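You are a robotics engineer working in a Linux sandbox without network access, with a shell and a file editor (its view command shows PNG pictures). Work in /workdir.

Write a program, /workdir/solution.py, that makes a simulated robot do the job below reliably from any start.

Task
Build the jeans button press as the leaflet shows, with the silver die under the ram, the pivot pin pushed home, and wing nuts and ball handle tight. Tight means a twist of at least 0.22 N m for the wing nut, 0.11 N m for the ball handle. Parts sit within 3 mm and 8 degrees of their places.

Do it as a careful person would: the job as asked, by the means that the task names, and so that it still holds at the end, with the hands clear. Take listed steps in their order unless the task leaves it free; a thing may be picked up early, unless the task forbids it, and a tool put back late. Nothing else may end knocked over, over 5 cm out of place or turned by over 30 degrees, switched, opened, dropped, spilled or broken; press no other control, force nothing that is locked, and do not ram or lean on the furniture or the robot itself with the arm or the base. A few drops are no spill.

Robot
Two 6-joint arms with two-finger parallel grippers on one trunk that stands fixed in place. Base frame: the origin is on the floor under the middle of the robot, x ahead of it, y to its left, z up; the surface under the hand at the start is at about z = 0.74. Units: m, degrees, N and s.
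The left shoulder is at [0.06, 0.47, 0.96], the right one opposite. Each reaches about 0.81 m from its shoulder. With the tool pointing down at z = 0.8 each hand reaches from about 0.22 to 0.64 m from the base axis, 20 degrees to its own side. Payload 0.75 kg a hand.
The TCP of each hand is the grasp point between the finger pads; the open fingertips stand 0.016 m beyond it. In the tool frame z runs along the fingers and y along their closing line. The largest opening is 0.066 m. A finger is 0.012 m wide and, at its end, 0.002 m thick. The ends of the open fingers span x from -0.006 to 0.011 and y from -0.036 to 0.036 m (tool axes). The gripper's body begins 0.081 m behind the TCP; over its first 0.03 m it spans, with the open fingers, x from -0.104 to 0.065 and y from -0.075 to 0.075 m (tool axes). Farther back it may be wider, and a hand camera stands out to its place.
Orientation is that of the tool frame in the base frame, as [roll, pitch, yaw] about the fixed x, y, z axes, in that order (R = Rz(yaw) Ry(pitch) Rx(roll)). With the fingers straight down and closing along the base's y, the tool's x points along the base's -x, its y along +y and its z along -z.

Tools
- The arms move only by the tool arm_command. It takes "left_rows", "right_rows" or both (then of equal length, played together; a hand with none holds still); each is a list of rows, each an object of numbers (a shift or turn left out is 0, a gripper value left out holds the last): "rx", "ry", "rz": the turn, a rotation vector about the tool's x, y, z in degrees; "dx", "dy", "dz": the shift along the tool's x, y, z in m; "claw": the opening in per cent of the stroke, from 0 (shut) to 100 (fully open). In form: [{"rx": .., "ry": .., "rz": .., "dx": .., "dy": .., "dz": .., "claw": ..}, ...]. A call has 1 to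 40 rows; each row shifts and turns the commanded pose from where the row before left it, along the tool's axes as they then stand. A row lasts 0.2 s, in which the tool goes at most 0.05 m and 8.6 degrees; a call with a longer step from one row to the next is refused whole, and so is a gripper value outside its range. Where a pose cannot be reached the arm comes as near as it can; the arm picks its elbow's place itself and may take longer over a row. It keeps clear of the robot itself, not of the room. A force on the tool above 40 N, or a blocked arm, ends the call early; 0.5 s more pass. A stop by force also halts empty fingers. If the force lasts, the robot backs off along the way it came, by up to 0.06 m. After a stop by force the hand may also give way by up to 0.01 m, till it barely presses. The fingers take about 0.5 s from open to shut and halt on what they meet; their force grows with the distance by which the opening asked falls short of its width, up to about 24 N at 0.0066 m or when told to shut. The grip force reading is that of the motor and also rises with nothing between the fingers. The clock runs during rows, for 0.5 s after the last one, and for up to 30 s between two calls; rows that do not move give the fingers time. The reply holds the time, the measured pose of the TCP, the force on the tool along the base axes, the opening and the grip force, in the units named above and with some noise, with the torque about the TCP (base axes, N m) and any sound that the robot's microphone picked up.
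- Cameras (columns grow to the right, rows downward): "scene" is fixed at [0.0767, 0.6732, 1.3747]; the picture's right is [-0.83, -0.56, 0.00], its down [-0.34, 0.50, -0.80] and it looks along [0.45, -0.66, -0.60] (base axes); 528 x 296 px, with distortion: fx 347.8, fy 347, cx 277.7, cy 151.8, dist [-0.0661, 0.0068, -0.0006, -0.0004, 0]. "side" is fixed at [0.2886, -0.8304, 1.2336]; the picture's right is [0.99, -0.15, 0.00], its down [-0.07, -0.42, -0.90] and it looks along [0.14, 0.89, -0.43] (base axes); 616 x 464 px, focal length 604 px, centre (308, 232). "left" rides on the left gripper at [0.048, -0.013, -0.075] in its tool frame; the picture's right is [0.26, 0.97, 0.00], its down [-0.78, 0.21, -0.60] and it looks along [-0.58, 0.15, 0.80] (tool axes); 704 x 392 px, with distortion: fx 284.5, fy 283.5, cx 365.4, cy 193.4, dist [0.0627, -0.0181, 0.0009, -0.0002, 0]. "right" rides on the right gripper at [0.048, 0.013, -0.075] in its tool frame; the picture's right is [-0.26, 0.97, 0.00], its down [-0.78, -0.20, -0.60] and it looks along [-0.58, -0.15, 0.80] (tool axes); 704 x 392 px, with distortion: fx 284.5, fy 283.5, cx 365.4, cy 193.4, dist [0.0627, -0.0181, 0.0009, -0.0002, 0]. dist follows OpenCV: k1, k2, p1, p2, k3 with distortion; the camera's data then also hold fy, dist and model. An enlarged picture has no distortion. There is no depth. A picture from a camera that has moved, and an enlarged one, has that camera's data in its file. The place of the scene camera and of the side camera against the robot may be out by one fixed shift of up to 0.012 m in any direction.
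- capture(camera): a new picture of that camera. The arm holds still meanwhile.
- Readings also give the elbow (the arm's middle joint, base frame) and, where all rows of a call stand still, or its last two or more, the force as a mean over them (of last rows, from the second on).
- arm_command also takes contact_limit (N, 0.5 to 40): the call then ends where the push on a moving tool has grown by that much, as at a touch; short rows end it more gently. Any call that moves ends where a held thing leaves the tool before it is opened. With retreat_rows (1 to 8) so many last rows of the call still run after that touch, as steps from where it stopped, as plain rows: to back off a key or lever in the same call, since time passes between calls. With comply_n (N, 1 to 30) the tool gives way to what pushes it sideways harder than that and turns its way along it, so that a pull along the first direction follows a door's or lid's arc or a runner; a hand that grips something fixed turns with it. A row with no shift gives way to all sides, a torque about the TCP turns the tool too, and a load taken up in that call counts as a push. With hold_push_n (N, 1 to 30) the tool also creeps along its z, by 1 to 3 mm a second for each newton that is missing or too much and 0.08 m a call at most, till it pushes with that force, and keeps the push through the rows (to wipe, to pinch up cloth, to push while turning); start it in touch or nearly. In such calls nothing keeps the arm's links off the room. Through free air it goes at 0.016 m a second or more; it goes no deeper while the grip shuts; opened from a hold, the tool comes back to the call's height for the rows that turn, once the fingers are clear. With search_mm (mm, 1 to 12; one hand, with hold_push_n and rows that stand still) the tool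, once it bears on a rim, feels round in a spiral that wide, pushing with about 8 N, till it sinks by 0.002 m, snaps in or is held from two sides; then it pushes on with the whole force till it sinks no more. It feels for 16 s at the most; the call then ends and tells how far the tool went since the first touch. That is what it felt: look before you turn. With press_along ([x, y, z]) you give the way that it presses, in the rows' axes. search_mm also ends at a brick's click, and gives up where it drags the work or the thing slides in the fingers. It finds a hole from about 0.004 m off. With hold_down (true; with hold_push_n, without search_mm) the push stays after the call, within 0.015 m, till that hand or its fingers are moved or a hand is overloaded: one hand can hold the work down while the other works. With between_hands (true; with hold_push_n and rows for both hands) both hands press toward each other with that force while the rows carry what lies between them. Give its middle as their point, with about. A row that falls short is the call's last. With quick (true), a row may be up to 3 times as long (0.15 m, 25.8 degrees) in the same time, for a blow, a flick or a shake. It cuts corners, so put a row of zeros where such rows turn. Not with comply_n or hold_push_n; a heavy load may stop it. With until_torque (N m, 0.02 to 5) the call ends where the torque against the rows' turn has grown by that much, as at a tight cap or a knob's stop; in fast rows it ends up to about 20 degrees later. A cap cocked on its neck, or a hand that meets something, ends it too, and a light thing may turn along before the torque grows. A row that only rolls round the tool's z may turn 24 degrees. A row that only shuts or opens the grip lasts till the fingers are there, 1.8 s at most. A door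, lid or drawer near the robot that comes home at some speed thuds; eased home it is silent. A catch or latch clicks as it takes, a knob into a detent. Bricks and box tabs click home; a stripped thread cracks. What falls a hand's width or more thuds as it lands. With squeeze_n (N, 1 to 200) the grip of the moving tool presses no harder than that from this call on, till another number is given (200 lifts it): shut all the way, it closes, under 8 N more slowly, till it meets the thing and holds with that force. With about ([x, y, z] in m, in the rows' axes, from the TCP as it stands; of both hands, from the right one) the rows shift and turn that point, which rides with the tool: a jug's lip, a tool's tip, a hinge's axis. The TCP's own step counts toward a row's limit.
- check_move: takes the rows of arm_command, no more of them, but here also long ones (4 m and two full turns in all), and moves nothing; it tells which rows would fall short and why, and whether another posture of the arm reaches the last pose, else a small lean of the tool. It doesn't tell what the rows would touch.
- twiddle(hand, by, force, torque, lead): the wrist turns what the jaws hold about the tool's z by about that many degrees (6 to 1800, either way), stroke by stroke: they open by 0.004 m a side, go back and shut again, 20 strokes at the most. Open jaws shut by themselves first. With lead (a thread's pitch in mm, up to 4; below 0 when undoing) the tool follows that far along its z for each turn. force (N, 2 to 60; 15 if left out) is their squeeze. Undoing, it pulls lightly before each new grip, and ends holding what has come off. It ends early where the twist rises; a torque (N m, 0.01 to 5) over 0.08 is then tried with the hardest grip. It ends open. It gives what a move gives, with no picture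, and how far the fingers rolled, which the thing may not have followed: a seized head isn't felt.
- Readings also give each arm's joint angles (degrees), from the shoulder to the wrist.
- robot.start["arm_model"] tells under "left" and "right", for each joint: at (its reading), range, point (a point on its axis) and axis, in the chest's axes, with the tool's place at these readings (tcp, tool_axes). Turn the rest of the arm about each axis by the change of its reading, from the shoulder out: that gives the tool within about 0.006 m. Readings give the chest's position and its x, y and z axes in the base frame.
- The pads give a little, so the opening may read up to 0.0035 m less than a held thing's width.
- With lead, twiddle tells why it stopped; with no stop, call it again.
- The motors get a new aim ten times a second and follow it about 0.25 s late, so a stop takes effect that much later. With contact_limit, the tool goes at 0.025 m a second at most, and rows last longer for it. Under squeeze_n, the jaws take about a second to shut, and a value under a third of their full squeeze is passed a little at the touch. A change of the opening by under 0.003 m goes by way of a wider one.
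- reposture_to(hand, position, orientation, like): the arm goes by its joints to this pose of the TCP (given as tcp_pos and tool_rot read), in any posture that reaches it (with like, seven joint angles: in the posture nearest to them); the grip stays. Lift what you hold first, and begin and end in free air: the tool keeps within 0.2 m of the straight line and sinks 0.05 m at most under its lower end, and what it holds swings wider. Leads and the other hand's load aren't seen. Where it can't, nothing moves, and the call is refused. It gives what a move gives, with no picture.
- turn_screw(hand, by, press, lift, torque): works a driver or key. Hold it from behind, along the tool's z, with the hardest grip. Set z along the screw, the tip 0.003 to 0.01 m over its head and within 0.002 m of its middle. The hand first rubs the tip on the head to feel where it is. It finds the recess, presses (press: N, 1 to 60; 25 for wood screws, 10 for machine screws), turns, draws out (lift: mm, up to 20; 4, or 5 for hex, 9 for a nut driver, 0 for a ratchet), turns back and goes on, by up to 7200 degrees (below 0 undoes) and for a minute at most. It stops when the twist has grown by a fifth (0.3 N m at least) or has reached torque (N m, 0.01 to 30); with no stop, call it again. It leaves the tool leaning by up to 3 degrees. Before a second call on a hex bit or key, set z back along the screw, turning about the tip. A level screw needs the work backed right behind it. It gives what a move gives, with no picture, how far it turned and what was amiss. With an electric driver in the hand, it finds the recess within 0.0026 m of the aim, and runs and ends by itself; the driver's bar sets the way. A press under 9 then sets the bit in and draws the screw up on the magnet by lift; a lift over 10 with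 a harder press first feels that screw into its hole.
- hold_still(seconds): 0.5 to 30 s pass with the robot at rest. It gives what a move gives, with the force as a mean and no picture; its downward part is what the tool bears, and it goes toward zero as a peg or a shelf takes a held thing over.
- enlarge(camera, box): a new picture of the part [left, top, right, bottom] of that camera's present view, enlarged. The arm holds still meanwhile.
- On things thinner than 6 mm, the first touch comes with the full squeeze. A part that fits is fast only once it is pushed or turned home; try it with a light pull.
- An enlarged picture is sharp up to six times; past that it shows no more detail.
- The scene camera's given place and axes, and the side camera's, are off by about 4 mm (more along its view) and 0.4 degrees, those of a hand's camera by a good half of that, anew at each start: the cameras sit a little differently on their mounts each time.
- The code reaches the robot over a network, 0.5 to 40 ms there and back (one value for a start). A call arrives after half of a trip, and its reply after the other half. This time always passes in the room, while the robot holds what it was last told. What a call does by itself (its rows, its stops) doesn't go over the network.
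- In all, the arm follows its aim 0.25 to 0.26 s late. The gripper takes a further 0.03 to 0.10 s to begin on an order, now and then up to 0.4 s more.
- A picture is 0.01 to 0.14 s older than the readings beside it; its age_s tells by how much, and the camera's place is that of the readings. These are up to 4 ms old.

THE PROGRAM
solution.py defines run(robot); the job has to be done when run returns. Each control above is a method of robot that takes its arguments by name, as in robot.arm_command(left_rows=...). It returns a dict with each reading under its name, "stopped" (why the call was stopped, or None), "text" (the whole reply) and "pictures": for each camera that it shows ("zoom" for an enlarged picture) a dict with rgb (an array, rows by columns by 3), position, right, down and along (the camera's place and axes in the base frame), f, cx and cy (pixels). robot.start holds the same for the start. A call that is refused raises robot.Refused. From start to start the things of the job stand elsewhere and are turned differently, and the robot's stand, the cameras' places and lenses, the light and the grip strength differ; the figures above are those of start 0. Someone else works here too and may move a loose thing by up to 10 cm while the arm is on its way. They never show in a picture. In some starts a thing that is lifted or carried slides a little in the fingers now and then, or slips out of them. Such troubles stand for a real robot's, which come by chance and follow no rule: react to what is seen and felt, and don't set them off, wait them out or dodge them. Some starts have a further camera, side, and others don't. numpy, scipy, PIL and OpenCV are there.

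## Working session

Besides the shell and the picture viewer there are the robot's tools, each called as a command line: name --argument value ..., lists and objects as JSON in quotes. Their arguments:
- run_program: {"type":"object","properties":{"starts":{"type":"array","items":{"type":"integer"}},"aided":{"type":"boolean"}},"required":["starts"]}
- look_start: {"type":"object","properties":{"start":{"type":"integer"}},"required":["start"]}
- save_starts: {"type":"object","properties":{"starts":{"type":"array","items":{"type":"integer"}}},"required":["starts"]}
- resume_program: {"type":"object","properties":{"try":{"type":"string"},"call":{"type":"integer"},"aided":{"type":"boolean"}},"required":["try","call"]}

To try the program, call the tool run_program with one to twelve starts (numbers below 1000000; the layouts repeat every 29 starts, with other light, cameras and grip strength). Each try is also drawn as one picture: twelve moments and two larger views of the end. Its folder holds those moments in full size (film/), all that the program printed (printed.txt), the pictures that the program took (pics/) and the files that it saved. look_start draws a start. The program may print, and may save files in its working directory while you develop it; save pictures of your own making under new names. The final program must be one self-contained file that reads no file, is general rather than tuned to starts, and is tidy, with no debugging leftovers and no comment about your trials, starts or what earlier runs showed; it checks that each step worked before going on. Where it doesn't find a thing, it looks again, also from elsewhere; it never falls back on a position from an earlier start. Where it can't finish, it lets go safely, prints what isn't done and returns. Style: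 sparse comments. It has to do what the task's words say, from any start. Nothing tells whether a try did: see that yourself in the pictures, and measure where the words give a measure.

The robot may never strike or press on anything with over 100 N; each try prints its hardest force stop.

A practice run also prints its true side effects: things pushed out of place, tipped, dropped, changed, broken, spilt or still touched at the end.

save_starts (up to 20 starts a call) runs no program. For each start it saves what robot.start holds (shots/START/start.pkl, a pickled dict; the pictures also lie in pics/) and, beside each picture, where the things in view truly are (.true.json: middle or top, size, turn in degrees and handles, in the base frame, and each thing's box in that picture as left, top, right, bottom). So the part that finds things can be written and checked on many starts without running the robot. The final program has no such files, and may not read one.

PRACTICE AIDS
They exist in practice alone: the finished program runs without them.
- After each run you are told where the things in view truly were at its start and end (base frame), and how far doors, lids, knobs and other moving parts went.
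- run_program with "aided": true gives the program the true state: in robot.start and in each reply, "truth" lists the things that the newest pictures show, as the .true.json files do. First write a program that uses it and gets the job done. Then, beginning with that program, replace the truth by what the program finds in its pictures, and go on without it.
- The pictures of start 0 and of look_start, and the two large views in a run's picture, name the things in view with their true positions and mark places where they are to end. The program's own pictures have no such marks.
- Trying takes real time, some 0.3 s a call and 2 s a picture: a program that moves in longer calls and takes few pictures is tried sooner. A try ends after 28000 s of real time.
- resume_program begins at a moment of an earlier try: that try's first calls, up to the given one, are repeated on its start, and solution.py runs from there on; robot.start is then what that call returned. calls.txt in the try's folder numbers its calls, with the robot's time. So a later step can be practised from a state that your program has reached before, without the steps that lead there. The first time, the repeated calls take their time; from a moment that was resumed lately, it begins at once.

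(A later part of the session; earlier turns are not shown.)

```bash
cd /workdir && ls && wc -l src/*.py && cat mk.sh && cat exp/full.py
```

```text
an1.py
an2.py
an3.py
an4.py
an5.py
an6.py
b1.py
bl.py
c0.py
c1.py
c2.py
c3.py
c4.py
creep.py
d1.py
d2.py
ed.py
exp
exp_old
f0.py
f1.py
f2.py
f3.py
f4.py
f5.py
g1.py
g2.py
g3.py
g4.py
h1.py
h2.py
j1.py
j2.py
j3.py
jl.py
k1.py
k2.py
k3.py
k4.py
k5.py
k6.py
lay.py
lg.py
m2.py
m3.py
m4.py
m5.py
m6.py
m7.py
meas.py
mk.sh
mkstates.py
mkstates_old.py
mock.py
mont.py
mv.py
nt.sh
o1.py
ov.py
ov2.py
ov3.py
p1.py
p2.py
p3.py
p4.py
p5.py
p6.py
pics
pk.py
plot.py
rf.py
runs
sec.py
shots
solution.py
src
src_034
src_036
src_bak_0300
start0
tmp
tools.py
tw.py
ut.py
   400 src/arm.py
   169 src/cam.py
   101 src/devlog.py
   288 src/find.py
    82 src/fit.py
  1018 src/job.py
   135 src/kin.py
   436 src/plan.py
   241 src/scene.py
   151 src/shapes.py
  3021 total
#!/bin/sh
# mk.sh files... : dev build
cd /workdir; cat src/kin.py src/cam.py src/shapes.py src/fit.py src/arm.py src/scene.py src/plan.py $(ls src/find.py 2>/dev/null) src/job.py src/devlog.py "$@" > solution.py && python -c "compile(open('solution.py').read(),'s','exec')"


def capped(b, seconds, step, *arguments):
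    ROBOT.limit = ROBOT.clock + seconds
    try:
        ok = b.persist(step, *arguments)
    except Overtime:
        ok = False
        note('OVERTIME')
    ROBOT.limit = 1e9
    if not ok:
        note('FAILED', step.__name__)
        try:
            b.let_go()
        except Exception as trouble:
            blame(trouble)
    return ok


def main(robot, b=None, first=0):
    undone = []
    if b is None:
        b = Builder(robot)
        if not capped(b, 600, b.survey):
            return
        checkpoint(b, 'survey')
        capped(b, 400, b.stage)
    for k, part in list(enumerate(b.scene.parts))[first:]:
        note('=====', part.kind, 'clock', int(ROBOT.clock))
        if ROBOT.clock > 2000:
            undone.append('time')
            break
        if not capped(b, 520 if part.kind in TIGHT else 330, b.mount, part):
            undone.append(part.kind)
            if part.kind in ('frame', 'lever') or part.kind == 'pin' and not part.built:
                break
        checkpoint(b, str(k))
    else:
        note('===== look over', int(ROBOT.clock))
        if not capped(b, 150, b.look_over):
            undone.append('check')
    b.finish()
    note('UNDONE', undone)
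    print('undone', undone)
```

```bash
cd /workdir && cat src/job.py
```

```text
PARK = (0.24, 0.52, 1.05)
# Where each hand looks to take in its side of the board: ahead of the base and outward from it, and the picture's spin.
SURVEY = ((-0.18, 0.34, 0), (-0.05, 0.38, 0), (0.1, 0.33, 0), (0.1, 0.07, 0), (-0.16, 0.04, 0), (-0.08, 0.12, 100), (-0.02, 0.2, -110))
HALVES = ((0.03, 0, 0.53, 0.5), (0.47, 0, 0.97, 0.5))
TIGHT = {'wing nut': 0.22, 'ball': 0.11}
LOOSE = ('lever', 'pin', 'ball')
PITCH, JOINT_DRAG = 0.001, 0.08


class Seat:
    """Where a part belongs on its target (mm), how deep it goes past the rim, and how far off it still finds its way in."""

    def __init__(self, kind, target, place, depth, capture, short=0.0, lead=(0, 0, 0), R=None):
        self.kind, self.target, self.local = kind, target, at(np.eye(4), *place, R)
        self.depth, self.capture, self.short, self.lead = depth / 1000, capture / 1000, short / 1000, np.divide(lead, 1000)
        self.twist = {'frame': 0.4, 'lever': 1.0, 'pin': 2.0}.get(kind, 6) * DEG
        self.slant = {'frame': 1.0, 'ram': 1.2, 'lever': 1.5}.get(kind, 2.5) * DEG

    @property
    def P(self):
        return self.target.T @ self.local

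    @property
    def way(self):
        return -self.P[:3, 2]

    def judge(self, stance, space):
        """What it costs that the camera cannot see the seat from this stance, or that a threaded part cannot be turned far."""
        rim = apply(stance.P, self.lead + UP * (self.depth - self.short + 0.001))
        cost = 1.5 * (self.target is space.scene.base and self.kind != 'frame' and space.scene.hidden(rim, space.arm.eye(stance.lifted)[:3, 3]))
        return cost + (0.3 * (12 - len(arc(space, stance.T, stance.q, stance.P, stance.opening, 12))) if self.kind in TIGHT else 0)

    def station(self, P):
        spins, out = 1 if SPINS.get(self.kind) == 1 else 24, P[:3, 2]
        return Station(shifted(P, out * self.short), out * (self.depth - self.short + 0.012), spins, 0.003, seat=self.judge)


class Mover:
    """Moves the two arms about the scene, one at a time."""

    def __init__(self, robot):
        self.robot, self.scene = robot, Scene()
        self.arms = [Arm(robot, side) for side in ('left', 'right')]
        base, frame, lever = self.scene.base, self.scene.frame, self.scene.lever
        seats = ([Seat('frame', base, (5, 13, 20), 19, 1.3)]
                 + [Seat('washer', base, (x, 13, 29.9), 9.1, 1.6, 5.5) for x in (-80, 90)]
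                 + [Seat('wing nut', base, (x, 13, 31.9), 7.1, 1.4, 5.5) for x in (-80, 90)]
                 + [Seat('silver die', frame, (-30, 0, 0.5), 9.4, 1.2), Seat('brass die', base, (-45, -35, 10.6), 9.4, 1.2),
                    Seat('black die', base, (15, -35, 10.6), 9.4, 1.2), Seat('spring', frame, (-30.2, 0, 109), 6, 1.8),
                    Seat('ram', frame, (-30.2, 0, 62), 73, 1.8), Seat('lever', frame, (-40.2, 0, 148.2), 21.8, 0.9, lead=(68, 0, 0)),
                    Seat('pin', frame, (28, 17.6, 158.2), 31, 1.4, 6, R=rot([math.pi / 2, 0, 0])),
                    Seat('ball', lever, (-72, 0, 7.7), 8.3, 1.4, 6.7)])
        for part, seat in zip(self.scene.parts, seats):
            part.seat = seat

    def space(self, arm, *but):
        return Space(self.scene, arm, self.scene.points(*but))

    def go(self, arm, q, **options):
        part, G = arm.held or (None, None)
        space = self.space(arm, part)
        if not arm.in_step:
            arm.resync()
        if arm.heavy:
            goals = [q] + [arm.turned_to(q[:3] + np.radians([0, k, -2 * k]), arm.fk(q)[:3, :3], q) for k in (1, 2, 3)]
            paths = (space.carry(arm.q, goal, arm.hold, G, toil) for toil in (0.97, 1.1) for goal in goals if goal is not None)
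            path, options = next(filter(None, paths), None), {'rest': True}
        else:
            path = q is not None and space.route(arm.q, q, arm.width, part and (part.shape, G))
        if not path:
            stash(noway=(arm.side, arm.q, q, arm.width, part and (part.kind, G)), errors=arm.errors, parts=[(p.kind, p.T) for p in self.scene.things(part)])
            raise Setback('no free way')
        note('go', arm.side, len(path), np.degrees(q))
        arm.parked = False
        arm.drive(path, pace=0.025 if part else 0.04, corners=len(path) < 12, **options)
        if np.abs(arm.q - path[-1]).max() > 8 * DEG:
            raise Setback('the arm did not get there')

    def parking(self, arm):
        return arm.ik(pose(tool_axes(0.3 * arm.sign, 0), np.multiply(PARK, (1, arm.sign, 1))))

    def use(self, arm):
        """Parks every other arm."""
        for other in self.arms:
            if other is not arm and not other.parked:
                self.go(other, self.parking(other))
                other.parked = True

    def widest(self, arm, poses, least, *but):
        """The widest useful opening that is free at these poses."""
        space = self.space(arm, *but)
        need = min([0.004] + [space.gap(T, least) - 0.0003 for T in poses])
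        for opening in np.minimum(least + np.array([0.014, 0.009, 0.004]), STROKE):
            if min(space.gap(T, opening) for T in poses) > need:
                return opening
        return least

    def reach(self, arm, T, entry):
        """Brings the fingers along their own line to T."""
        for back, pace in ((entry - 0.014, 0.012), (0.014, 0.008), (0.002, 0.005)):
            arm.slide(shifted(T, -T[:3, 2] * back), pace=pace)
            if back > 0.01 and not arm.settle(shifted(T, -T[:3, 2] * back), 0.0035 if back > 0.015 else 0.002):
                break
        else:
            arm.settle(T)
        if np.linalg.norm(arm.miss(T, TIP)[0]) > 0.0035:
            raise Setback('something is in the way')

    def withdraw(self, arm, distance=0.04):
        """Draws the fingers back along their own line, or else upward."""
        T = arm.tool
        for way, share in itertools.product((-T[:3, 2], unit(UP - T[:3, 2]), UP), (1, 0.6)):
            path = arm.line(shifted(T, way * distance * share))
            if path:
                return arm.drive(path, pace=0.012)
        arm.drive([arm.q - (0, distance / 0.5, 0, 0, 0, 0)], pace=0.012)


class Lookout(Mover):
    """Finds things and measures where they are."""

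    def survey(self):
        """Calibrates both arms over the board, and finds the base and all the parts."""
        scene, shift = self.scene, self.wander()
        for arm in self.arms:
            arm.resync()
            arm.drive([self.parking(arm)], opening=STROKE)
            arm.parked = True
        pictures = [*self.robot.start['pictures'].values(), self.robot.capture(camera='scene')['pictures']['scene']]
        scene.base.T = spot_base([View(picture) for picture in pictures])
        scene.board.T = scene.holders.T = pose(None, scene.base.T[:3, 3])
        views, bases = [], []
        for arm in self.arms:
            own = self.scan(arm, shift)
            arm.calibrate(own)
            bases.append(find_base([arm.locate(view) for view in own if view.dist.any()]))
            views += own
        arm.shift(*np.round((bases[0] - bases[1])[:2, 3] / GRID) * GRID)
        views = [view.arm.locate(view) for view in views]
        scene.base.T = bases[0]
        scene.board.T = scene.holders.T = find_board([view for view in views if view.dist.any()], bases[0][:3, 3])
        self.seek(scene.parts, views)
        for one, other in (scene.parts[1:3], scene.parts[3:5]):
            if one.T is None or other.T is not None and (one.centre - other.centre) @ scene.base.T[:3, 0] > 0:
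                one.T, other.T = other.T, one.T

    def wander(self):
        """A new shift for the places from which the board is scanned."""
        self.scans = getattr(self, 'scans', -1) + 1
        return min(self.scans, 1) * 0.05 * rot_z(2.4 * self.scans)[:, 1]

    def scan(self, arm, shift):
        """Pictures of this arm's side of the board."""
        self.use(arm)
        views, space = [], self.space(arm)
        for x, y, spin in SURVEY:
            point = self.scene.board.T[:3, 3] + shift + (x, y * arm.sign, 0)
            for slant, yaw, distance in itertools.product((12, 20, 28, 36, 44), (0, 15, 30), (0.31, 0.35, 0.39)):
                T = arm.facing(point, distance, -yaw * DEG * arm.sign, slant * DEG, spin * DEG * arm.sign)
                q = arm.ik(T, reach=0.58)
                if q is not None and T[2, 3] > 0.97 and T[0, 3] > 0.18 and min(space.gap(T, STROKE), space.forearm(q)) > 0.012:
                    self.go(arm, q, rest=True, opening=STROKE)
                    whole = arm.look()
                    views += [whole] + [arm.enlarged(np.multiply(box, (whole.w, whole.h) * 2)) for box in HALVES]
                    break
        return views

    def viewers(self, point, count):
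        """Brings one arm after another to see the point, each time from a new side."""
        options, rays = [], []
        for arm, slant, yaw, distance, spin in itertools.product(self.arms, (15, 30, 42, 55), range(0, 360, 30), (0.25, 0.32), (0, 90, -90)):
            T = arm.facing(point, distance, yaw * DEG, slant * DEG, spin * DEG)
            if T[2, 3] > 0.9 and T[0, 3] > 0.2 and T[1, 3] * arm.sign > -0.25:
                options.append((float(strain(arm, T)) + abs(slant - 35) / 40 + 5 * distance, arm, T, unit(arm.eye(T)[:3, 3] - point)))
        spaces = {arm: self.space(arm) for arm in self.arms}
        for _ in range(count):
            options.sort(key=lambda option: option[0] + 0.3 * option[1].parked + sum(12 * max(option[3] @ ray - 0.7, 0) for ray in rays))
            for cost, arm, T, ray in options:
                q = arm.solve(T)[0]
                if cost < 6 and min(spaces[arm].gap(T, STROKE), spaces[arm].forearm(q)) > 0.015 and not self.scene.hidden(point + ray * 0.035, point + ray * 0.25):
                    rays.append(ray)
                    self.use(arm)
                    self.go(arm, q, rest=True, opening=STROKE)
                    yield arm
                    break

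    def seek(self, wanted, views=()):
        """Finds parts that are missing or in doubt: in the pictures at hand, by a closer look, then all over the board."""
        scene, views, seen, spots = self.scene, list(views), [], []
        for turn in range(5):
            doubtful = [part for part in scene.parts if part.doubtful and all(math.dist(part.centre[:2], other[:2]) > 0.04 for other in seen)]
            places, fresh = [part.centre for part in doubtful] + spots, len(views)
            if doubtful and not turn:
                self.use(None)
            for part in doubtful:
                part.T, part.doubtful = None, False
            missing = [part for part in scene.parts if part.T is None]
            if not any(part in wanted or part in doubtful for part in missing):
                break
            for place in places:
                if all(math.dist(place[:2], other[:2]) > 0.04 for other in seen):
                    seen.append(np.r_[place[:2], scene.support(place) + 0.01])
                    for arm in self.viewers(seen[-1], 2):
                        views += filter(None, (arm.look(), arm.zoom(seen[-1:], 0.1)))
            if len(views) == fresh and (turn or not views):
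                shift = self.wander()
                views += [view for arm in self.arms for view in self.scan(arm, shift)]
            for part in missing:
                if part.kind in TINTS:
                    part.T = find_tinted(scene, views, part)
            spots = Search(scene, [view for view in views if not view.dist.any()]).find([part for part in missing if part.kind not in TINTS])
            note('seek', turn, len(views), 'missing', [p.kind for p in scene.parts if p.T is None], 'doubtful', [p.kind for p in scene.parts if p.doubtful], len(spots))
        for part in scene.parts:
            part.doubtful = False

    def seek_press(self):
        base = self.scene.base
        T = find_base([arm.look() for arm in self.viewers(base.centre + UP * 0.01, 3)])
        self.scene.move(base, T if T[:3, 0] @ base.T[:3, 0] > 0 else T @ pose(rot_z(math.pi)))
        base.doubtful = False

    def blockers(self, part, eye, T):
        found, ray = [], apply(T, part.shape.middle) - eye
        for other in self.scene.things(part):
            share = np.clip((other.centre - eye) @ ray / (ray @ ray), 0, 1)
            if np.linalg.norm(other.centre - eye - share * ray) < other.shape.radius + part.shape.radius:
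                found.append((other.shape, other.T, -0.0002))
        return found

    def refit(self, arm, part, prior, reach, starts=(), enough=0.6):
        """Fits a part in a new close picture, from its last pose and if need be from others; returns as fit_shape does."""
        view = arm.zoom(apply(part.T, part.shape.corners), 0.012)
        if view is None:
            return part.T, 0.0, 0
        blockers = self.blockers(part, view.T[:3, 3], part.T)
        fits = [fit_shape([view], part.shape, part.T, prior, reach, blockers)]
        if fits[0][1] < enough:
            fits += [fit_shape([view], part.shape, T, prior, reach, blockers) for T in starts]
        T, share, count = max(fits, key=lambda fit: fit[1] * fit[2] / (fit[2] + 15))
        note('  fit', part.kind, (apply(T, part.shape.middle) - part.centre) * 1e3, np.degrees(rotvec(T[:3, :3] @ part.T[:3, :3].T)), share, count, len(fits))
        stash(kind=part.kind, T0=part.T, T=T, views=[(view.T, view.n)])
        return T, share, count

    def verify(self, arm, part):
        """Measures a loose part from near by, and tells whether it is still there."""
        tilt = 1.5 if part.kind in ('frame', 'lever', 'ram', 'pin') else 0.4
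        starts = [shifted(part.T, rot_z(k * math.pi / 3)[:, 0] * 0.007) for k in range(6)]
        T, share, count = self.refit(arm, part, leeway((3, 3, 0.4 + tilt / 2), (tilt, tilt, 8)), 0.005, starts, 0.52)
        part.doubtful = share < 0.47
        if not part.doubtful:
            part.T = T
        return not part.doubtful

    def gauge(self, arm):
        """Measures how the part sits in the fingers."""
        part, G = arm.held
        centre = apply(inv(G) @ arm.hold.G, arm.hold.centre)
        view = arm.zoom(apply(arm.tool @ G, part.shape.corners), 0.008)
        if view is None or arm.width < arm.hold.width - 0.006:
            raise Setback('the %s has slipped' % part.kind)
        due, axes = view.tool @ G, view.tool[:3, :3]
        blockers, prior = self.blockers(part, view.T[:3, 3], due), leeway((1, 0.3, 0.7), (1, 1.5, 1), axes)
        if len(edge_points(view, part.shape, due, blockers, 260)[0]) < 0.7 * len(edge_points(view, part.shape, due, (), 260)[0]):
            note('  gauge: hidden')
            return

        def tried(pivot, x, z, spin=0):
            start = shifted(turned(due @ pose(rot_z(spin * DEG)), apply(due, centre), axes[:, 1] * pivot * DEG), axes @ (x, 0, z) / 1000)
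            T, share, _ = fit_shape([view], part.shape, start, prior, 0.003, blockers, pivot=centre)
            return share - 0.008 * abs(pivot) ** 0.8 - 0.012 * math.hypot(x, z) ** 0.6, share, T
< truncated lines 273-737 >
... orbit, spin):
        """Brings the open fingers round the ball."""
        arm, T = orbit.arm, orbit.pose(self.axis(ball), spin)
        self.come_to(arm, ball, arm.solve(shifted(T, -T[:3, 2] * 0.035), orbit.joints(self.axis(ball), spin))[0], orbit.hold.width + SLACK)
        self.reach(arm, orbit.pose(self.axis(ball), spin), 0.035)

    def grip(self, orbit):
        orbit.arm.jaws(0)
        if abs(orbit.arm.width - orbit.hold.width) > 0.004:
            raise Setback('missed the ball')

    def tighten(self, turner, S, spin, goal):
        """Turns on in small steps till the twist is reached or the stroke ends; returns the spin and the greatest steady twist."""
        arm, twists, least = turner.arm, [0.0, 0.0], turner.arm.width - 0.0035
        while spin > turner.low and min(twists[-2:]) < goal and len(twists) < (34 if max(twists[-3:]) > 0.12 else 16) and arm.width > least:
            before, spin = turner.joints(S, spin), spin - (1 if twists[-1] >= goal else 4) * DEG
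            q = turner.joints(S, spin)
            low, high = arm.band(q)
            arm.order(q + np.where(np.abs(q - before) < 0.1 * DEG, (low + high) / 2, np.where(q > before, high, low)))
            twists.append(turner.twist)
        note('  twists', ' '.join('%.2f' % t for t in twists[2:]), 'width', arm.width * 1e3, 'miss', (arm.fk(turner.joints(S, spin)) - arm.tool)[:3, 3] * 1e3)
        arm.resync()
        return spin, max(map(min, zip(twists, twists[1:])))

    def screw_nut(self, nut):
        for _ in range(5):
            if not nut.snug:
                self.run_nut_down(nut)
            twist = self.tighten_nut(nut)
            nut.snug = twist > 0.14
            if twist > 1.45 * TIGHT[nut.kind]:
                return
        raise Setback('the wing nut does not get tight')

    def come_over(self, nut, fork, spin):
        nut.forks.append(fork)
        T = fork.pose(nut.T, spin, fork.OPENING)
        note('  ' + type(fork).__name__, fork.arm.side, fork.tilt / DEG, fork.yaw / DEG, fork.high / DEG, fork.price, 'slope', T[2, 1])
        self.come_to(fork.arm, nut, fork.arm.solve(shifted(T, -T[:3, 2] * 0.035))[0], fork.OPENING)

    def run_nut_down(self, nut):
        """Turns a wing nut on by half turns till it comes to a stop on its washer."""
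        fork = plan_fork([self.space(arm, nut) for arm in self.arms], nut.seat.P, nut.forks)
        arm, spin, stops = fork.arm, fork.high - 90 * DEG, 0
        self.come_over(nut, fork, spin)
        self.reach(arm, fork.pose(nut.T, spin, PASSING), 0.035)
        for count in range(26):
            S, wings, near = nut.T, fork.wings(nut.T), nut.height < 0.002 or nut.turns > 4.4
            # Near the washer the strokes end at two places in turn, so that wings that have stayed behind look it.
            start, end, quick = min(wings - 15 * DEG, fork.high), fork.low + 30 * DEG * (near and count % 2), count > 0 and not near
            arm.drive(fork.way(S, spin, start, PASSING), pace=0.08, free=False, quick=True)
            arm.settle(fork.pose(S, start, PASSING), 0.002, fork.point(PASSING), 4)
            arm.jaws(DRIVING)
            try:
                arm.drive(fork.way(S, start, end, DRIVING), pace=0.08 if quick else 0.03, free=False, until_torque=0.16 if near else 0.22, quick=quick)
                spin, stiff = end, fork.twist > 0.22 or arm.miss(fork.pose(S, end, DRIVING), fork.point(DRIVING))[0][2] < -0.0045
            except Halted as halt:
                spin, stiff = fork.spin, not isinstance(halt, Parted)
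            note('  stroke', count, 'near' if near else '', 'STIFF' if stiff else '', 'from', (fork.high - start) / DEG, 'by', (start - spin) / DEG, 'twist %.2f' % fork.twist, 'width', arm.width * 1e3,
                 'miss', arm.miss(fork.pose(S, spin, DRIVING), fork.point(DRIVING))[0] * 1e3)
            turns = max(wings - LAG - spin, 0) / (2 * math.pi)
            nut.turns += turns
            nut.T = due = at(S, 0, 0, -np.clip(nut.height, 0, PITCH * turns) * 1000, rot_z(-2 * math.pi * turns))
            arm.drive(fork.way(S, spin, spin + 20 * DEG, PASSING), pace=0.03, free=False)
            spin += 20 * DEG
            arm.jaws(PASSING)
            if stiff or near or count % 4 == 0:
                self.aim(arm, nut.seat.target, nut.centre)
                self.watch(arm, nut)
                lag = wrap(2 * (heading(nut.T) - heading(due))) / 2
                stops = stops + 1 if stiff or abs(lag) > 19 * DEG else 0
                note('  lag', lag / DEG, 'turns', nut.turns)
                tell(nut.kind)
                if stops > (0 if nut.height < 0.001 else 1 if nut.height < 0.0018 else 5):
                    nut.snug = True
                    return self.withdraw(arm, 0.035)
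        raise Setback('the wing nut does not go down')

    def tighten_nut(self, nut):
        """One stroke with the fingers shut on the hub; returns the twist that was reached."""
        wrench = plan_wrench([self.space(arm, nut) for arm in self.arms], nut.T, nut.forks)
        arm, wings = wrench.arm, heading(nut.T)
        self.come_over(nut, wrench, wrench.high)
        change = wrap(2 * (heading(nut.T) - wings)) / 2
        if abs(change) > 25 * DEG:
            raise Setback('the wings do not stand as expected')
        wrench.high, wrench.low = wrench.high + change, wrench.low + change
        self.reach(arm, wrench.pose(nut.T, wrench.high, wrench.OPENING), 0.035)
        arm.jaws(0)
        note('  hub', arm.width * 1e3, 'miss', arm.miss(wrench.pose(nut.T, wrench.high, wrench.OPENING), TIP)[0] * 1e3)
        if not 0.011 < arm.width < 0.021:
            raise Setback('missed the hub of the wing nut')
        spin, twist = self.tighten(wrench, shifted(nut.T, -UP * 0.003), wrench.high, 1.85 * TIGHT[nut.kind])
        nut.T = nut.T @ pose(rot_z(min(spin + 20 * DEG - wrench.high, 0)))
        arm.jaws(wrench.OPENING + 0.004)
        self.withdraw(arm, 0.035)
        self.watch(arm, nut)
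        tell(nut.kind)
        return twist

    def screw_ball(self, ball):
        """Runs the ball down its stud stroke by stroke, and tightens it."""
        choices = orbits([self.space(arm, ball) for arm in self.arms], ball.seat.P)
        orbit = max(choices, key=lambda orbit: min((orbit.high - orbit.low) / DEG, 240) - 20 * orbit.price
                    - 40 * sum(orbit.hold.resembles(other) for other in ball.failed))
        ball.failed.append(orbit.hold)
        note('  orbit', orbit.hold.arm.side, orbit.hold.pitch / DEG, orbit.hold.flip, (orbit.high - orbit.low) / DEG, orbit.price)
        arm = orbit.arm
        self.enter(ball, orbit, orbit.high)
        skews, idle, stiff, firm = [], [JOINT_DRAG], False, 0
        while ball.turns < 14:
            S, drag = self.axis(ball), np.median(idle[-7:])
            arm.settle(orbit.pose(S, orbit.high), 0.0013, tries=4)
            self.grip(orbit)
            if stiff:
                spin, twist = self.tighten(orbit, S, orbit.high, drag + 1.7 * TIGHT[ball.kind])
                arm.jaws(orbit.hold.width + SLACK)
                firm = firm + 1 if twist > drag + 1.3 * TIGHT[ball.kind] else 0
                if firm > 2 or firm and twist >= drag + 1.7 * TIGHT[ball.kind] and ball.turns > 5.5:
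                    return self.withdraw(arm, 0.035)
            else:
                spin, twist = self.run_down(orbit, S, np.mean(skews or [np.zeros(3)], 0), 150 if ball.turns < 4.3 else 60, drag + 0.1)
            note('  stroke', ball.turns, 'stiff' if stiff else '', 'by', (orbit.high - spin) / DEG, 'twist %.2f' % twist, 'drag %.2f' % drag, 'miss', arm.miss(orbit.pose(S, spin), TIP)[0] * 1e3)
            ball.turns += max(orbit.high - spin, 0.1) / (2 * math.pi)
            stiff = twist > drag + 0.1
            idle += [twist] * (not stiff)
            gauging = len(skews) < 2 and spin == orbit.low
            if gauging:
                self.watch(arm, ball)
            last = self.axis(ball)
            arm.drive(orbit.way(last, spin, orbit.high), pace=0.03)
            self.watch(arm, ball)
            if gauging:
                skews.append((last - self.axis(ball))[:3, 3] * (1, 1, 0))
            tell(ball.kind)
        raise Setback('the ball does not get tight')

    def run_down(self, orbit, S, skew, longest, limit):
        """One quick stroke, in pieces of at most so many degrees, till the twist passes the limit; returns the last spin and twist."""
        arm, spin = orbit.arm, orbit.high
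        for end in np.linspace(orbit.high, orbit.low, 2 + int((orbit.high - orbit.low) / (longest * DEG)))[1:]:
            try:
                arm.drive(orbit.way(S, spin, end, skew), pace=0.03, free=False, until_torque=0.15)
                spin, twist = end, orbit.twist
            except Halted:
                arm.resync()
                spin, twist = spin + 0.5 - (spin + 0.5 - heading(inv(S) @ arm.tool @ orbit.hold.G)) % (2 * math.pi), 1.0
            note('   piece', (orbit.high - spin) / DEG, twist)
            if twist > limit:
                break
        arm.jaws(orbit.hold.width + SLACK)
        return spin, twist

    def measure_pin(self, pin, arm):
        """How far the pin stands out from home, as seen from this arm's pose or else from another."""
        seat, frame = pin.seat, self.scene.frame
        for arm in itertools.chain([arm] if arm else [], self.viewers(apply(seat.P, (0, 0, 0.045)), 3)):
            self.aim(arm, frame, apply(seat.P, (0, 0, 0.03)))
            view = arm.zoom(apply(seat.P, [(0, 0, 0.02), (0, 0, 0.08)]), 0.015)
            T, share = fit_pin(view, seat.P, self.blockers(pin, view.T[:3, 3], seat.P)) if view else (None, 0)
            if share > 0.45:
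                pin.T = T
                short = (apply(inv(seat.P) @ T, (0, 0, 0.041)) - (0, 0, 0.041))
                note('  pin', short * 1e3, share)
                tell('pin', 'lever')
                return short[2]
            note('  pin not seen', share)
        pin.built, pin.doubtful = False, True
        raise Setback('the pin is not in the fork')

    def push_home(self, pin):
        """Pushes the pin on with the fingertips, then squeezes its head toward the far cheek, which puts no load on the press."""
        frame, arm, home = self.scene.frame, next((arm for arm in self.arms if not arm.parked), None), False
        for _ in range(6):
            short = self.measure_pin(pin, arm)
            if home and short < 0.0025:
                return
            pinch = short < 0.0125
            arm, local, q = plan_pin([self.space(arm, pin) for arm in self.arms], frame.T, pinch, max(short, 0))
            self.use(arm)
            self.go(arm, q)
            arm.jaws(STROKE if pinch else 0, 200 if pinch else 10)
            self.aim(arm, frame, apply(frame.T, local[:3, 3]))
            T, way = frame.T @ local, pin.seat.way
            if pinch:
                self.reach(arm, shifted(T, -way * short / 2), 0.04)
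                arm.jaws(0.046 + short / 2)
                arm.slide(T, pace=0.003, free=False)
                arm.jaws(0.039)
                note('  pinch', arm.width * 1e3)
                home = 0.0443 < arm.width < 0.0475
                arm.resync()
                arm.jaws(0.058)
            else:
                self.reach(arm, shifted(T, -way * (short + 0.005)), 0.04)
                arm.slide(shifted(T, -way * 0.003), pace=0.003, free=False)
                note('  shove', arm.miss(T, TIP)[0] * 1e3)
                arm.slide(shifted(arm.tool, -way * 0.008), pace=0.004)
            self.withdraw(arm)
        raise Setback('the pin does not go home')

    def centre_lever(self, ball):
        """Sets the lever straight in its fork, where turning the ball has left it to one side."""
        lever = self.scene.lever
        for turn in range(3):
            for arm in self.viewers(apply(lever.T, (0, 0, 0.02)), 1):
                self.aim(arm, lever, apply(lever.T, (-0.04, 0, 0.01)))
            off = apply(inv(lever.seat.P) @ lever.T, (-0.072, 0, 0))[1]
            note('  lever off', off * 1e3)
            tell('lever', 'ball', 'pin')
            if abs(off) < 0.002 or turn == 2:
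                return arm
            orbit = min(orbits([self.space(arm, ball) for arm in self.arms], ball.seat.P), key=lambda orbit: orbit.price)
            arm, spin = orbit.arm, (orbit.high + orbit.low) / 2
            self.enter(ball, orbit, spin)
            T = orbit.pose(self.axis(ball), spin)
            self.grip(orbit)
            arm.settle(shifted(T, -lever.seat.P[:3, 1] * off), 0.0006, tries=6)
            arm.resync()
            arm.jaws(orbit.hold.width + SLACK)
            self.withdraw(arm, 0.035)

    def mount(self, part):
        """One step of the leaflet, from however far it has got."""
        if part.T is None:
            self.seek([part])
        if part.T is None:
            raise Setback('the %s is not to be found' % part.kind)
        if not part.built:
            self.insert(part)
            checkpoint(self, '%din' % self.scene.parts.index(part))
        if part.kind == 'wing nut':
            self.screw_nut(part)
        elif part.kind == 'pin':
            self.push_home(part)
        elif part.kind == 'ball':
            self.screw_ball(part)

    def look_over(self):
        pin, ball = self.scene.parts[-2:]
        if self.measure_pin(pin, self.centre_lever(ball)) > 0.0025:
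            self.push_home(pin)

    def persist(self, step, *arguments):
        """Carries a step out, taking it up again after each setback; returns whether it worked."""
        for attempt in range(7):
            try:
                if attempt and step != self.survey:
                    self.let_go()
                    if self.scene.base.doubtful:
                        self.seek_press()
                    self.seek([part for part in self.scene.parts if part.doubtful])
                step(*arguments)
                return True
            except Exception as trouble:
                print('setback:', trouble)
                blame(trouble)
        return False

    def finish(self):
        """Leaves the hands empty and clear."""
        for _ in range(3):
                if any(arm.held or not arm.in_step for arm in self.arms):
                    self.let_go()
                return self.use(None)
            for arm in self.arms:
                    if not arm.parked:
                        self.withdraw(arm)

    def build(self):
        """Does the job; returns what is left undone."""
        undone = list(self.scene.parts)
        if self.persist(self.survey):
            checkpoint(self, 'survey')
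            self.persist(self.stage)
            while undone and self.persist(self.mount, undone[0]):
                undone.pop(0)
        checked = not undone and self.persist(self.look_over)
        self.finish()
        return [part.kind for part in undone] + ['the last check'] * (not checked)
```

```bash
cd /workdir && sed -n 265,520p src/job.py
```

```text
        if len(edge_points(view, part.shape, due, blockers, 260)[0]) < 0.7 * len(edge_points(view, part.shape, due, (), 260)[0]):
            note('  gauge: hidden')
            return

        def tried(pivot, x, z, spin=0):
            start = shifted(turned(due @ pose(rot_z(spin * DEG)), apply(due, centre), axes[:, 1] * pivot * DEG), axes @ (x, 0, z) / 1000)
            T, share, _ = fit_shape([view], part.shape, start, prior, 0.003, blockers, pivot=centre)
            return share - 0.008 * abs(pivot) ** 0.8 - 0.012 * math.hypot(x, z) ** 0.6, share, T

        fits = [tried(pivot, 0, 0, spin) for pivot in (0, -8, 8) for spin in range(0, 60, 6 if part.kind == 'pin' else 60)]
        if max(fit[1] for fit in fits) < 0.6:
            down = unit(-axes[2, ::2])
            fits += [tried(pivot, *down * far) for pivot in (0, -9, 9, -18, 18) for far in range(4, 33 if part.shape.radius > 0.04 else 13, 4)]
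        if max(fit[1] for fit in fits) < 0.6:
            fits += [tried(*start) for start in itertools.product(range(-36, 37, 9), (-5, 0, 5), (-5, 0, 5, 10))]
        _, share, T = max(fits, key=lambda fit: fit[0])
        note('  gauge', part.kind, (apply(T, centre) - apply(due, centre)) @ axes * 1e3, np.degrees(rotvec(T[:3, :3] @ due[:3, :3].T)) @ axes, share, len(fits))
        stash(kind=part.kind, T0=due, T=T, views=[(view.T, view.n)])
        if share < 0.35:
            raise Setback('the %s cannot be made out in the fingers' % part.kind)
        part.T, arm.held = T, (part, inv(view.tool) @ T)

    def aim(self, arm, target, point):
        """Measures where the press, and the target on it, lie as this arm sees them near that point."""
        scene, base = self.scene, self.scene.base
        views = [view for view in (arm.look(), arm.zoom([point], 0.03)) if view]
        scene.move(base, matched(pose(None, (*base.T[:2, 3], BOARD_Z)), base.T))
        if scene.frame.built:
            scene.move(scene.frame, scene.frame.seat.P)
        built = [base] + [part for part in scene.parts if part.built]
        fixed = [part for part in built if part.kind not in LOOSE and part.kind != 'wing nut']
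        shape, pivot = joined([(part.shape, inv(base.T) @ part.T) for part in fixed]), apply(inv(base.T), point)
        blockers = [(arm.held[0].shape, views[0].tool @ arm.held[1], 0.0005)] if arm.held else []
        blockers += [(part.shape, part.T, 0.001) for part in built if part not in fixed]

        def tried(x, y, yaw):
            T = turned(at(base.T, x, y, 0), point, UP * yaw * DEG)
            T = fit_shape(views[:1], shape, T, leeway((4, 4, 1.2), (0.3, 0.3, 2)), 0.007, blockers, 500, pivot)[0]
            return fit_shape(views, shape, T, leeway((1, 1, 0.7), (0.2, 0.2, 1)), 0.0015, blockers, 500, pivot)

        fits = [tried(0, 0, 0)]
        if fits[0][1] < 0.6 and fits[0][2] >= 60:
            fits += [tried(*start) for start in ((9, 0, 0), (-9, 0, 0), (0, 9, 0), (0, -9, 0), (0, 0, 4), (0, 0, -4))]
        T, share, count = max(fits, key=lambda fit: fit[1] * fit[2] / (fit[2] + 30))
        note('  aim', (apply(T, pivot) - point) * 1e3, np.degrees(rotvec(T[:3, :3] @ base.T[:3, :3].T)), share, count, len(fits))
        if count >= 60 and share > 0.4:
            scene.move(base, T)
        elif count >= 200:
            base.doubtful = True
            raise Setback('the press is not where it was')
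        blockers = blockers[:bool(arm.held)] + [(part.shape, part.T, -0.0002 if part in fixed else 0.001) for part in built if part is not target]
        pivot = apply(inv(target.T), apply(base.T, pivot))
        if target is scene.lever:
            T, share, count = self.fit_lever(views, blockers, pivot)
        else:
            T, share, count = fit_shape(views, target.shape, target.T, leeway(0.4, (0.15, 0.15, 0.4)), 0.001, blockers, 500, pivot)
        note('  aim', target.kind, (apply(T, pivot) - apply(target.T, pivot)) * 1e3, np.degrees(rotvec(T[:3, :3] @ target.T[:3, :3].T)), share, count)
        stash(kind=target.kind, T0=target.T, T=T, views=[(v.T, v.n) for v in views])
        if share > 0.4:
            scene.move(target, T)

    def fit_lever(self, views, blockers, pivot):
        """The lever's pose in the fork, where it has some play."""
        seat, fits = self.scene.lever.seat, []
        prior, hole = leeway((2.5, 4, 1.2), (1, 1, 1.5), seat.P[:3, :3]), apply(seat.P, seat.lead + UP * 0.01)
        for yaw, along in itertools.product((0, -1.5, 1.5, -3, 3), (0, -3, 3)):
            start = turned(at(seat.P, along, 0, 0), hole, UP * yaw * DEG)
            fits.append(fit_shape(views, SHAPES['lever'], start, prior, 0.003, blockers, 400, pivot, seat.P))
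        return max(fits, key=lambda fit: fit[1])

    def confirm(self, arm, part):
        """Makes sure by sight that the part sits where it was put on its seat."""
        seat, local = part.seat, inv(part.seat.P) @ part.T
        starts = [(0, 0, 0, rot_z(spin * DEG)) for spin in range(20, 180, 20) if part.kind == 'wing nut'] + [(0, 0, 5)]
        for k, arm in enumerate(itertools.chain([arm, arm], self.viewers(part.centre, 2))):
            if k:
                self.aim(arm, seat.target, part.centre)
            part.T = seat.P @ local
            T, share, count = self.refit(arm, part, leeway(1.5, (1, 1, 4)), 0.003, [at(part.T, *start) for start in starts], 0.5)
            if count >= 45 and share > 0.45:
                off, part.T = np.linalg.norm(apply(T, part.shape.middle) - part.centre), T
                if off < 0.0035:
                    return
                if k > 1:
                    raise Setback('the %s is not quite in its place' % part.kind)
        part.doubtful = True
        raise Setback('the %s is not in its place' % part.kind)


class Handler(Lookout):
    """Picks parts up, and puts them down or in."""

    def pick(self, part, stance):
        hold, arm = stance.hold, stance.hold.arm
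        part.failed.append(hold)
        self.use(arm)
        self.go(arm, stance.q_entry)
        arm.jaws(self.widest(arm, [between(stance.T, stance.entry, k / 2) for k in range(3)], stance.opening, part))
        before = part.T
        if not self.verify(arm, part):
            part.failed.pop()
            raise Setback('the %s is not where it was' % part.kind)
        if part.kind not in SPINS:
            part.T = matched(part.T, before)
        P, part.doubtful = part.T @ inv(before) @ stance.P, True
        T = P @ inv(hold.G)
        self.reach(arm, T, hold.entry)
        if hold.grip[3] < 1:
            arm.slide(shifted(T, -UP * 0.003), pace=0.003, free=False)
            arm.resync()
        arm.jaws(0, 10 if part.kind == 'washer' else 200)
        note('  width', arm.width * 1e3, 'of', hold.width * 1e3, 'off', apply(inv(T), arm.tool[:3, 3]) * 1e3)
        if not hold.width - 0.005 < arm.width < hold.width + 0.003:
            raise Setback('missed the ' + part.kind)
        lying = part.T if part.kind == 'lever' else matched(part.T, P)
        slip = apply(inv(arm.tool) @ lying, hold.centre) - apply(hold.G, hold.centre)
        arm.held, arm.hold, arm.stance = (part, shifted(hold.G, slip * (1, 0, 1))), hold, stance
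        self.lift(arm, stance.rise)
        self.gauge(arm)

    def lift(self, arm, rise):
        if arm.heavy:
            path = [arm.turned_to(arm.q[:3] - (0, 0, share * rise[2] / Chain.FORE), arm.tool[:3, :3], arm.q) for share in (0.2, 0.4, 0.6, 0.8, 1)]
            arm.drive([q for q in path if q is not None] or [arm.q], free=False)
        else:
            arm.slide(shifted(arm.tool, rise), pace=0.008)

    def hover(self, arm, T, way):
        """Brings the tool to a little before T, so that it comes on from there."""
        gap = (T[:3, 3] - arm.tool[:3, 3]) @ way
        if arm.heavy:
            return self.lift(arm, UP * (0.013 - gap)) if gap < 0.008 else None
        if gap < 0.011:
            arm.slide(shifted(arm.tool, way * (gap - 0.016)), pace=0.006)
        arm.slide(shifted(T, -way * (0.009 if abs(way[2]) > 0.5 else 0.006)), pace=0.004)

    def probe(self, arm, seat, P):
        """Feeds the held part toward P, its pose at the rim; returns whether it went in, and where it met the rim."""
        way, G = seat.way, arm.held[1]
        T, point = P @ inv(G), apply(G, seat.lead)
        self.hover(arm, T, way)
        side = np.linalg.svd([way])[2][1:]
        stalls, fixes, met, trace = 0, 0, None, []
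        for _ in range(60):
            shift, turn = arm.miss(T, point)
            swing = arm.levers(point)[:3, 1]
            swung = unit(swing) @ way > 0.8
            line = unit(swing) if swung else way
            gap = shift @ way
            aside = shift - line * gap / (line @ way)
            trace.append('%.1f/%.1f' % (np.linalg.norm(aside) * 1e3, gap * 1e3))
            if stalls < 3 and (gap > -0.001 or met is None):
                met = way * gap - shift
            if gap < -0.0025 or stalls > (5 if seat.kind in TIGHT and gap < -0.0004 else 8):
                break
            askew = abs(turn[2]) > seat.twist or np.linalg.norm(turn[:2]) > seat.slant
            care = weights(0.3, 0.5 * seat.slant / DEG, line, 2.5, 0.6 * seat.twist / DEG)
            if gap > 0.0015 and fixes < 14 and (askew or np.linalg.norm(aside) > 0.0006 + 0.1 * max(gap - 0.004, 0)):
                arm.nudge(aside + line * min(gap - 0.004, 0), turn, point, care)
                fixes += 1
                trace[-1] += 'T'
                continue
            push = np.eye(6)[1] * 0.0018 / np.linalg.norm(swing)
            if stalls > 2:
                sway = 0.002 * np.array([math.cos(2.4 * stalls), math.sin(2.4 * stalls)]) @ side + shift - way * gap
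                J = arm.levers(point)[:3] * (1, not swung, not swung, 1, 1, 0)
                arm.step(J.T @ np.linalg.solve(J @ J.T + 1e-3 * np.eye(3), sway + way * 0.0018 * (not swung)) + push * swung, False)
                trace[-1] += 'W'
            elif swung:
                arm.step(push, gap > 0.003, 0.7)
            else:
                care = weights(0.4, 0.6 * seat.slant / DEG, way, 0.7, 0.6 * seat.twist / DEG)
                arm.nudge(aside * (gap > 0) + way * 0.0025, turn * (gap > 0), point, care, gap > 0.003)
            gain = gap - arm.miss(T, point)[0] @ way
            stalls = stalls + 1 if stalls > 2 or (gap < 0.0025 and gain < 0.0004) else 0
        note('  probe', ' '.join(trace), 'met', met * 1e3, 'turn', np.degrees(turn))
        low, high = {'wing nut': (-0.0048, 0.0018), 'ball': (-0.009, 0.0018)}.get(seat.kind, (-1, -0.0025))
        return low < gap < high, met

    def lower(self, arm, P):
        """Lowers the frame toward P, its pose at the tips of the studs; returns as probe does.

        The shoulder cannot lift it out there. So the wrist is set first, for the place to which one joint alone then swings it.
        """
        G = arm.held[1]
        T, point, holes = P @ inv(G), G[:3, 3], apply(G, [(-0.085, 0, 0), (0.085, 0, 0)])
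        fall = 1 if arm.fitted(T, point, [0, 1, 2, 3, 4, 5])[1] > arm.q[1] + 0.8 * DEG else 2
        q = arm.fitted(T, point, sorted({0, fall, 2, 3, 4, 5}))
        if angle_between(arm.fk(q), T) > 3.5 * DEG:
            raise Setback('the frame cannot be held level over the studs')
        q[fall] = arm.q[1] if fall == 1 else q[2] - 2 * DEG
        arm.drive([q], pace=0.006, free=False, rest=True)
        stalls, fixes, begun, met, trace = 0, 0, False, np.zeros(3), []
        for _ in range(60):
            q = arm.fitted(T, point, [fall, 3, 4, 5])
            trim = (q - arm.q) * (0, 0, 0, 1, 1, 1)
            aside = (apply(arm.fk(q - trim), holes) - apply(arm.fk(q), holes)) * (1, 1, 0)
            gaps = (apply(arm.tool, holes) - apply(T, holes))[:, 2]
            trace.append('%.1f/%.1f' % (np.linalg.norm(aside, axis=1).max() * 1e3, gaps.mean() * 1e3))
            if gaps.min() > -0.001 and stalls < 3:
                met = aside.mean(0)
            if gaps.max() < -0.003 or stalls > (9 if gaps.min() > 0.003 else 6 if fall == 1 else 3):
                break
            if gaps.min() > 0.0015 and fixes < (14 if begun else 8) and np.linalg.norm(aside, axis=1).max() > (0.0009 if begun else 0.0005):
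                arm.ease(0.55 * trim, fall)
                fixes += 1
                trace[-1] += 'T'
                continue
            push = np.clip(0.35 * gaps.min(), 0.0018, 0.007) / -arm.levers(point)[2, fall]
            arm.step(np.eye(6)[fall] * push, gaps.min() > 0.003 and stalls < 4, 0.75 if fall == 1 else 0.5)
            gain = gaps.mean() - (apply(arm.tool, point) - apply(T, point))[2]
            stalls, begun = stalls + 1 if gain < 0.0006 else 0, True
        note('  lower', fall, ' '.join(trace), 'met', met * 1e3, 'gaps', gaps * 1e3, 'turn', np.degrees(arm.miss(T, point)[1]))
        return gaps.max() < -0.003, met

    def peek(self, arm, ball):
        """Holds the ball aside, so that the camera sees the end of the lever."""
        seat, G, frame, space = ball.seat, arm.held[1], self.scene.frame, self.space(arm, ball)
        marks = apply(seat.P, [(x, y, 0) for x in (-0.01, 0.01) for y in (-0.006, 0.006)] + [UP * seat.depth])
        over = shifted(matched(seat.P, arm.tool @ G), UP * (seat.depth + 0.016)) @ inv(G)
        for far, yaw in itertools.product((0.012, 0.022, 0.032, 0.045, 0.06), range(0, 360, 30)):
            T = shifted(over, rot_z(yaw * DEG)[:, 0] * far)
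            view, screens = arm.outlook(T), ((ball.shape, T @ G), (fingers(32), T), (frame.shape, frame.T))
            if view.inside(view.project(marks), 25).all() and not any(
                    shape.hides(apply(inv(U), marks), apply(inv(U), view.T[:3, 3]), 0.003).any() for shape, U in screens):
                path = space.gap(T, arm.width, (ball.shape, G)) > 0.006 and arm.line(T)
                if path:
                    note('  peek', far * 1e3, yaw)
                    return arm.drive(path, pace=0.008, rest=True)

    def feed(self, arm, part):
        """Feeds the held part into its seat, trying nearby places till it goes in."""
        seat = part.seat
        side = np.linalg.svd([seat.way])[2][1:]
        spots = np.stack(np.meshgrid(*[np.arange(-12, 13) * 0.0003] * 2), -1).reshape(-1, 2)
        chance = (1 + np.sum(spots ** 2, 1) / 0.001 ** 2) ** -2.5

        def caught(place):
            return np.exp(-(np.linalg.norm(spots - place, axis=-1) / seat.capture) ** 4)

        for _ in range(7):
            self.gauge(arm)
            if part.kind == 'ball':
                self.peek(arm, part)
            self.aim(arm, seat.target, apply(seat.P, seat.lead) - seat.way * seat.depth)
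            way, G = seat.way, arm.held[1]
            P = seat.P if SPINS.get(part.kind) == 1 else matched(seat.P, arm.tool @ G)
            T = shifted(P, -way * seat.short) @ inv(G)
            if arm.ik(T, arm.q) is None or self.space(arm, part).gap(T, arm.width) < -0.002:
                raise Setback('the %s has shifted too far in the fingers' % part.kind)
            offset = spots[np.argmax(caught(spots[:, None]) @ chance)] @ side
            rim = shifted(P, offset - way * seat.depth)
            inside, met = self.lower(arm, rim) if arm.heavy else self.probe(arm, seat, rim)
            if inside and (self.start_thread if part.kind in TIGHT else self.push_in)(arm, part, shifted(P, (offset + met) / 2)):
                return
            chance *= 1 - 0.8 * caught(side @ (offset + met))
```

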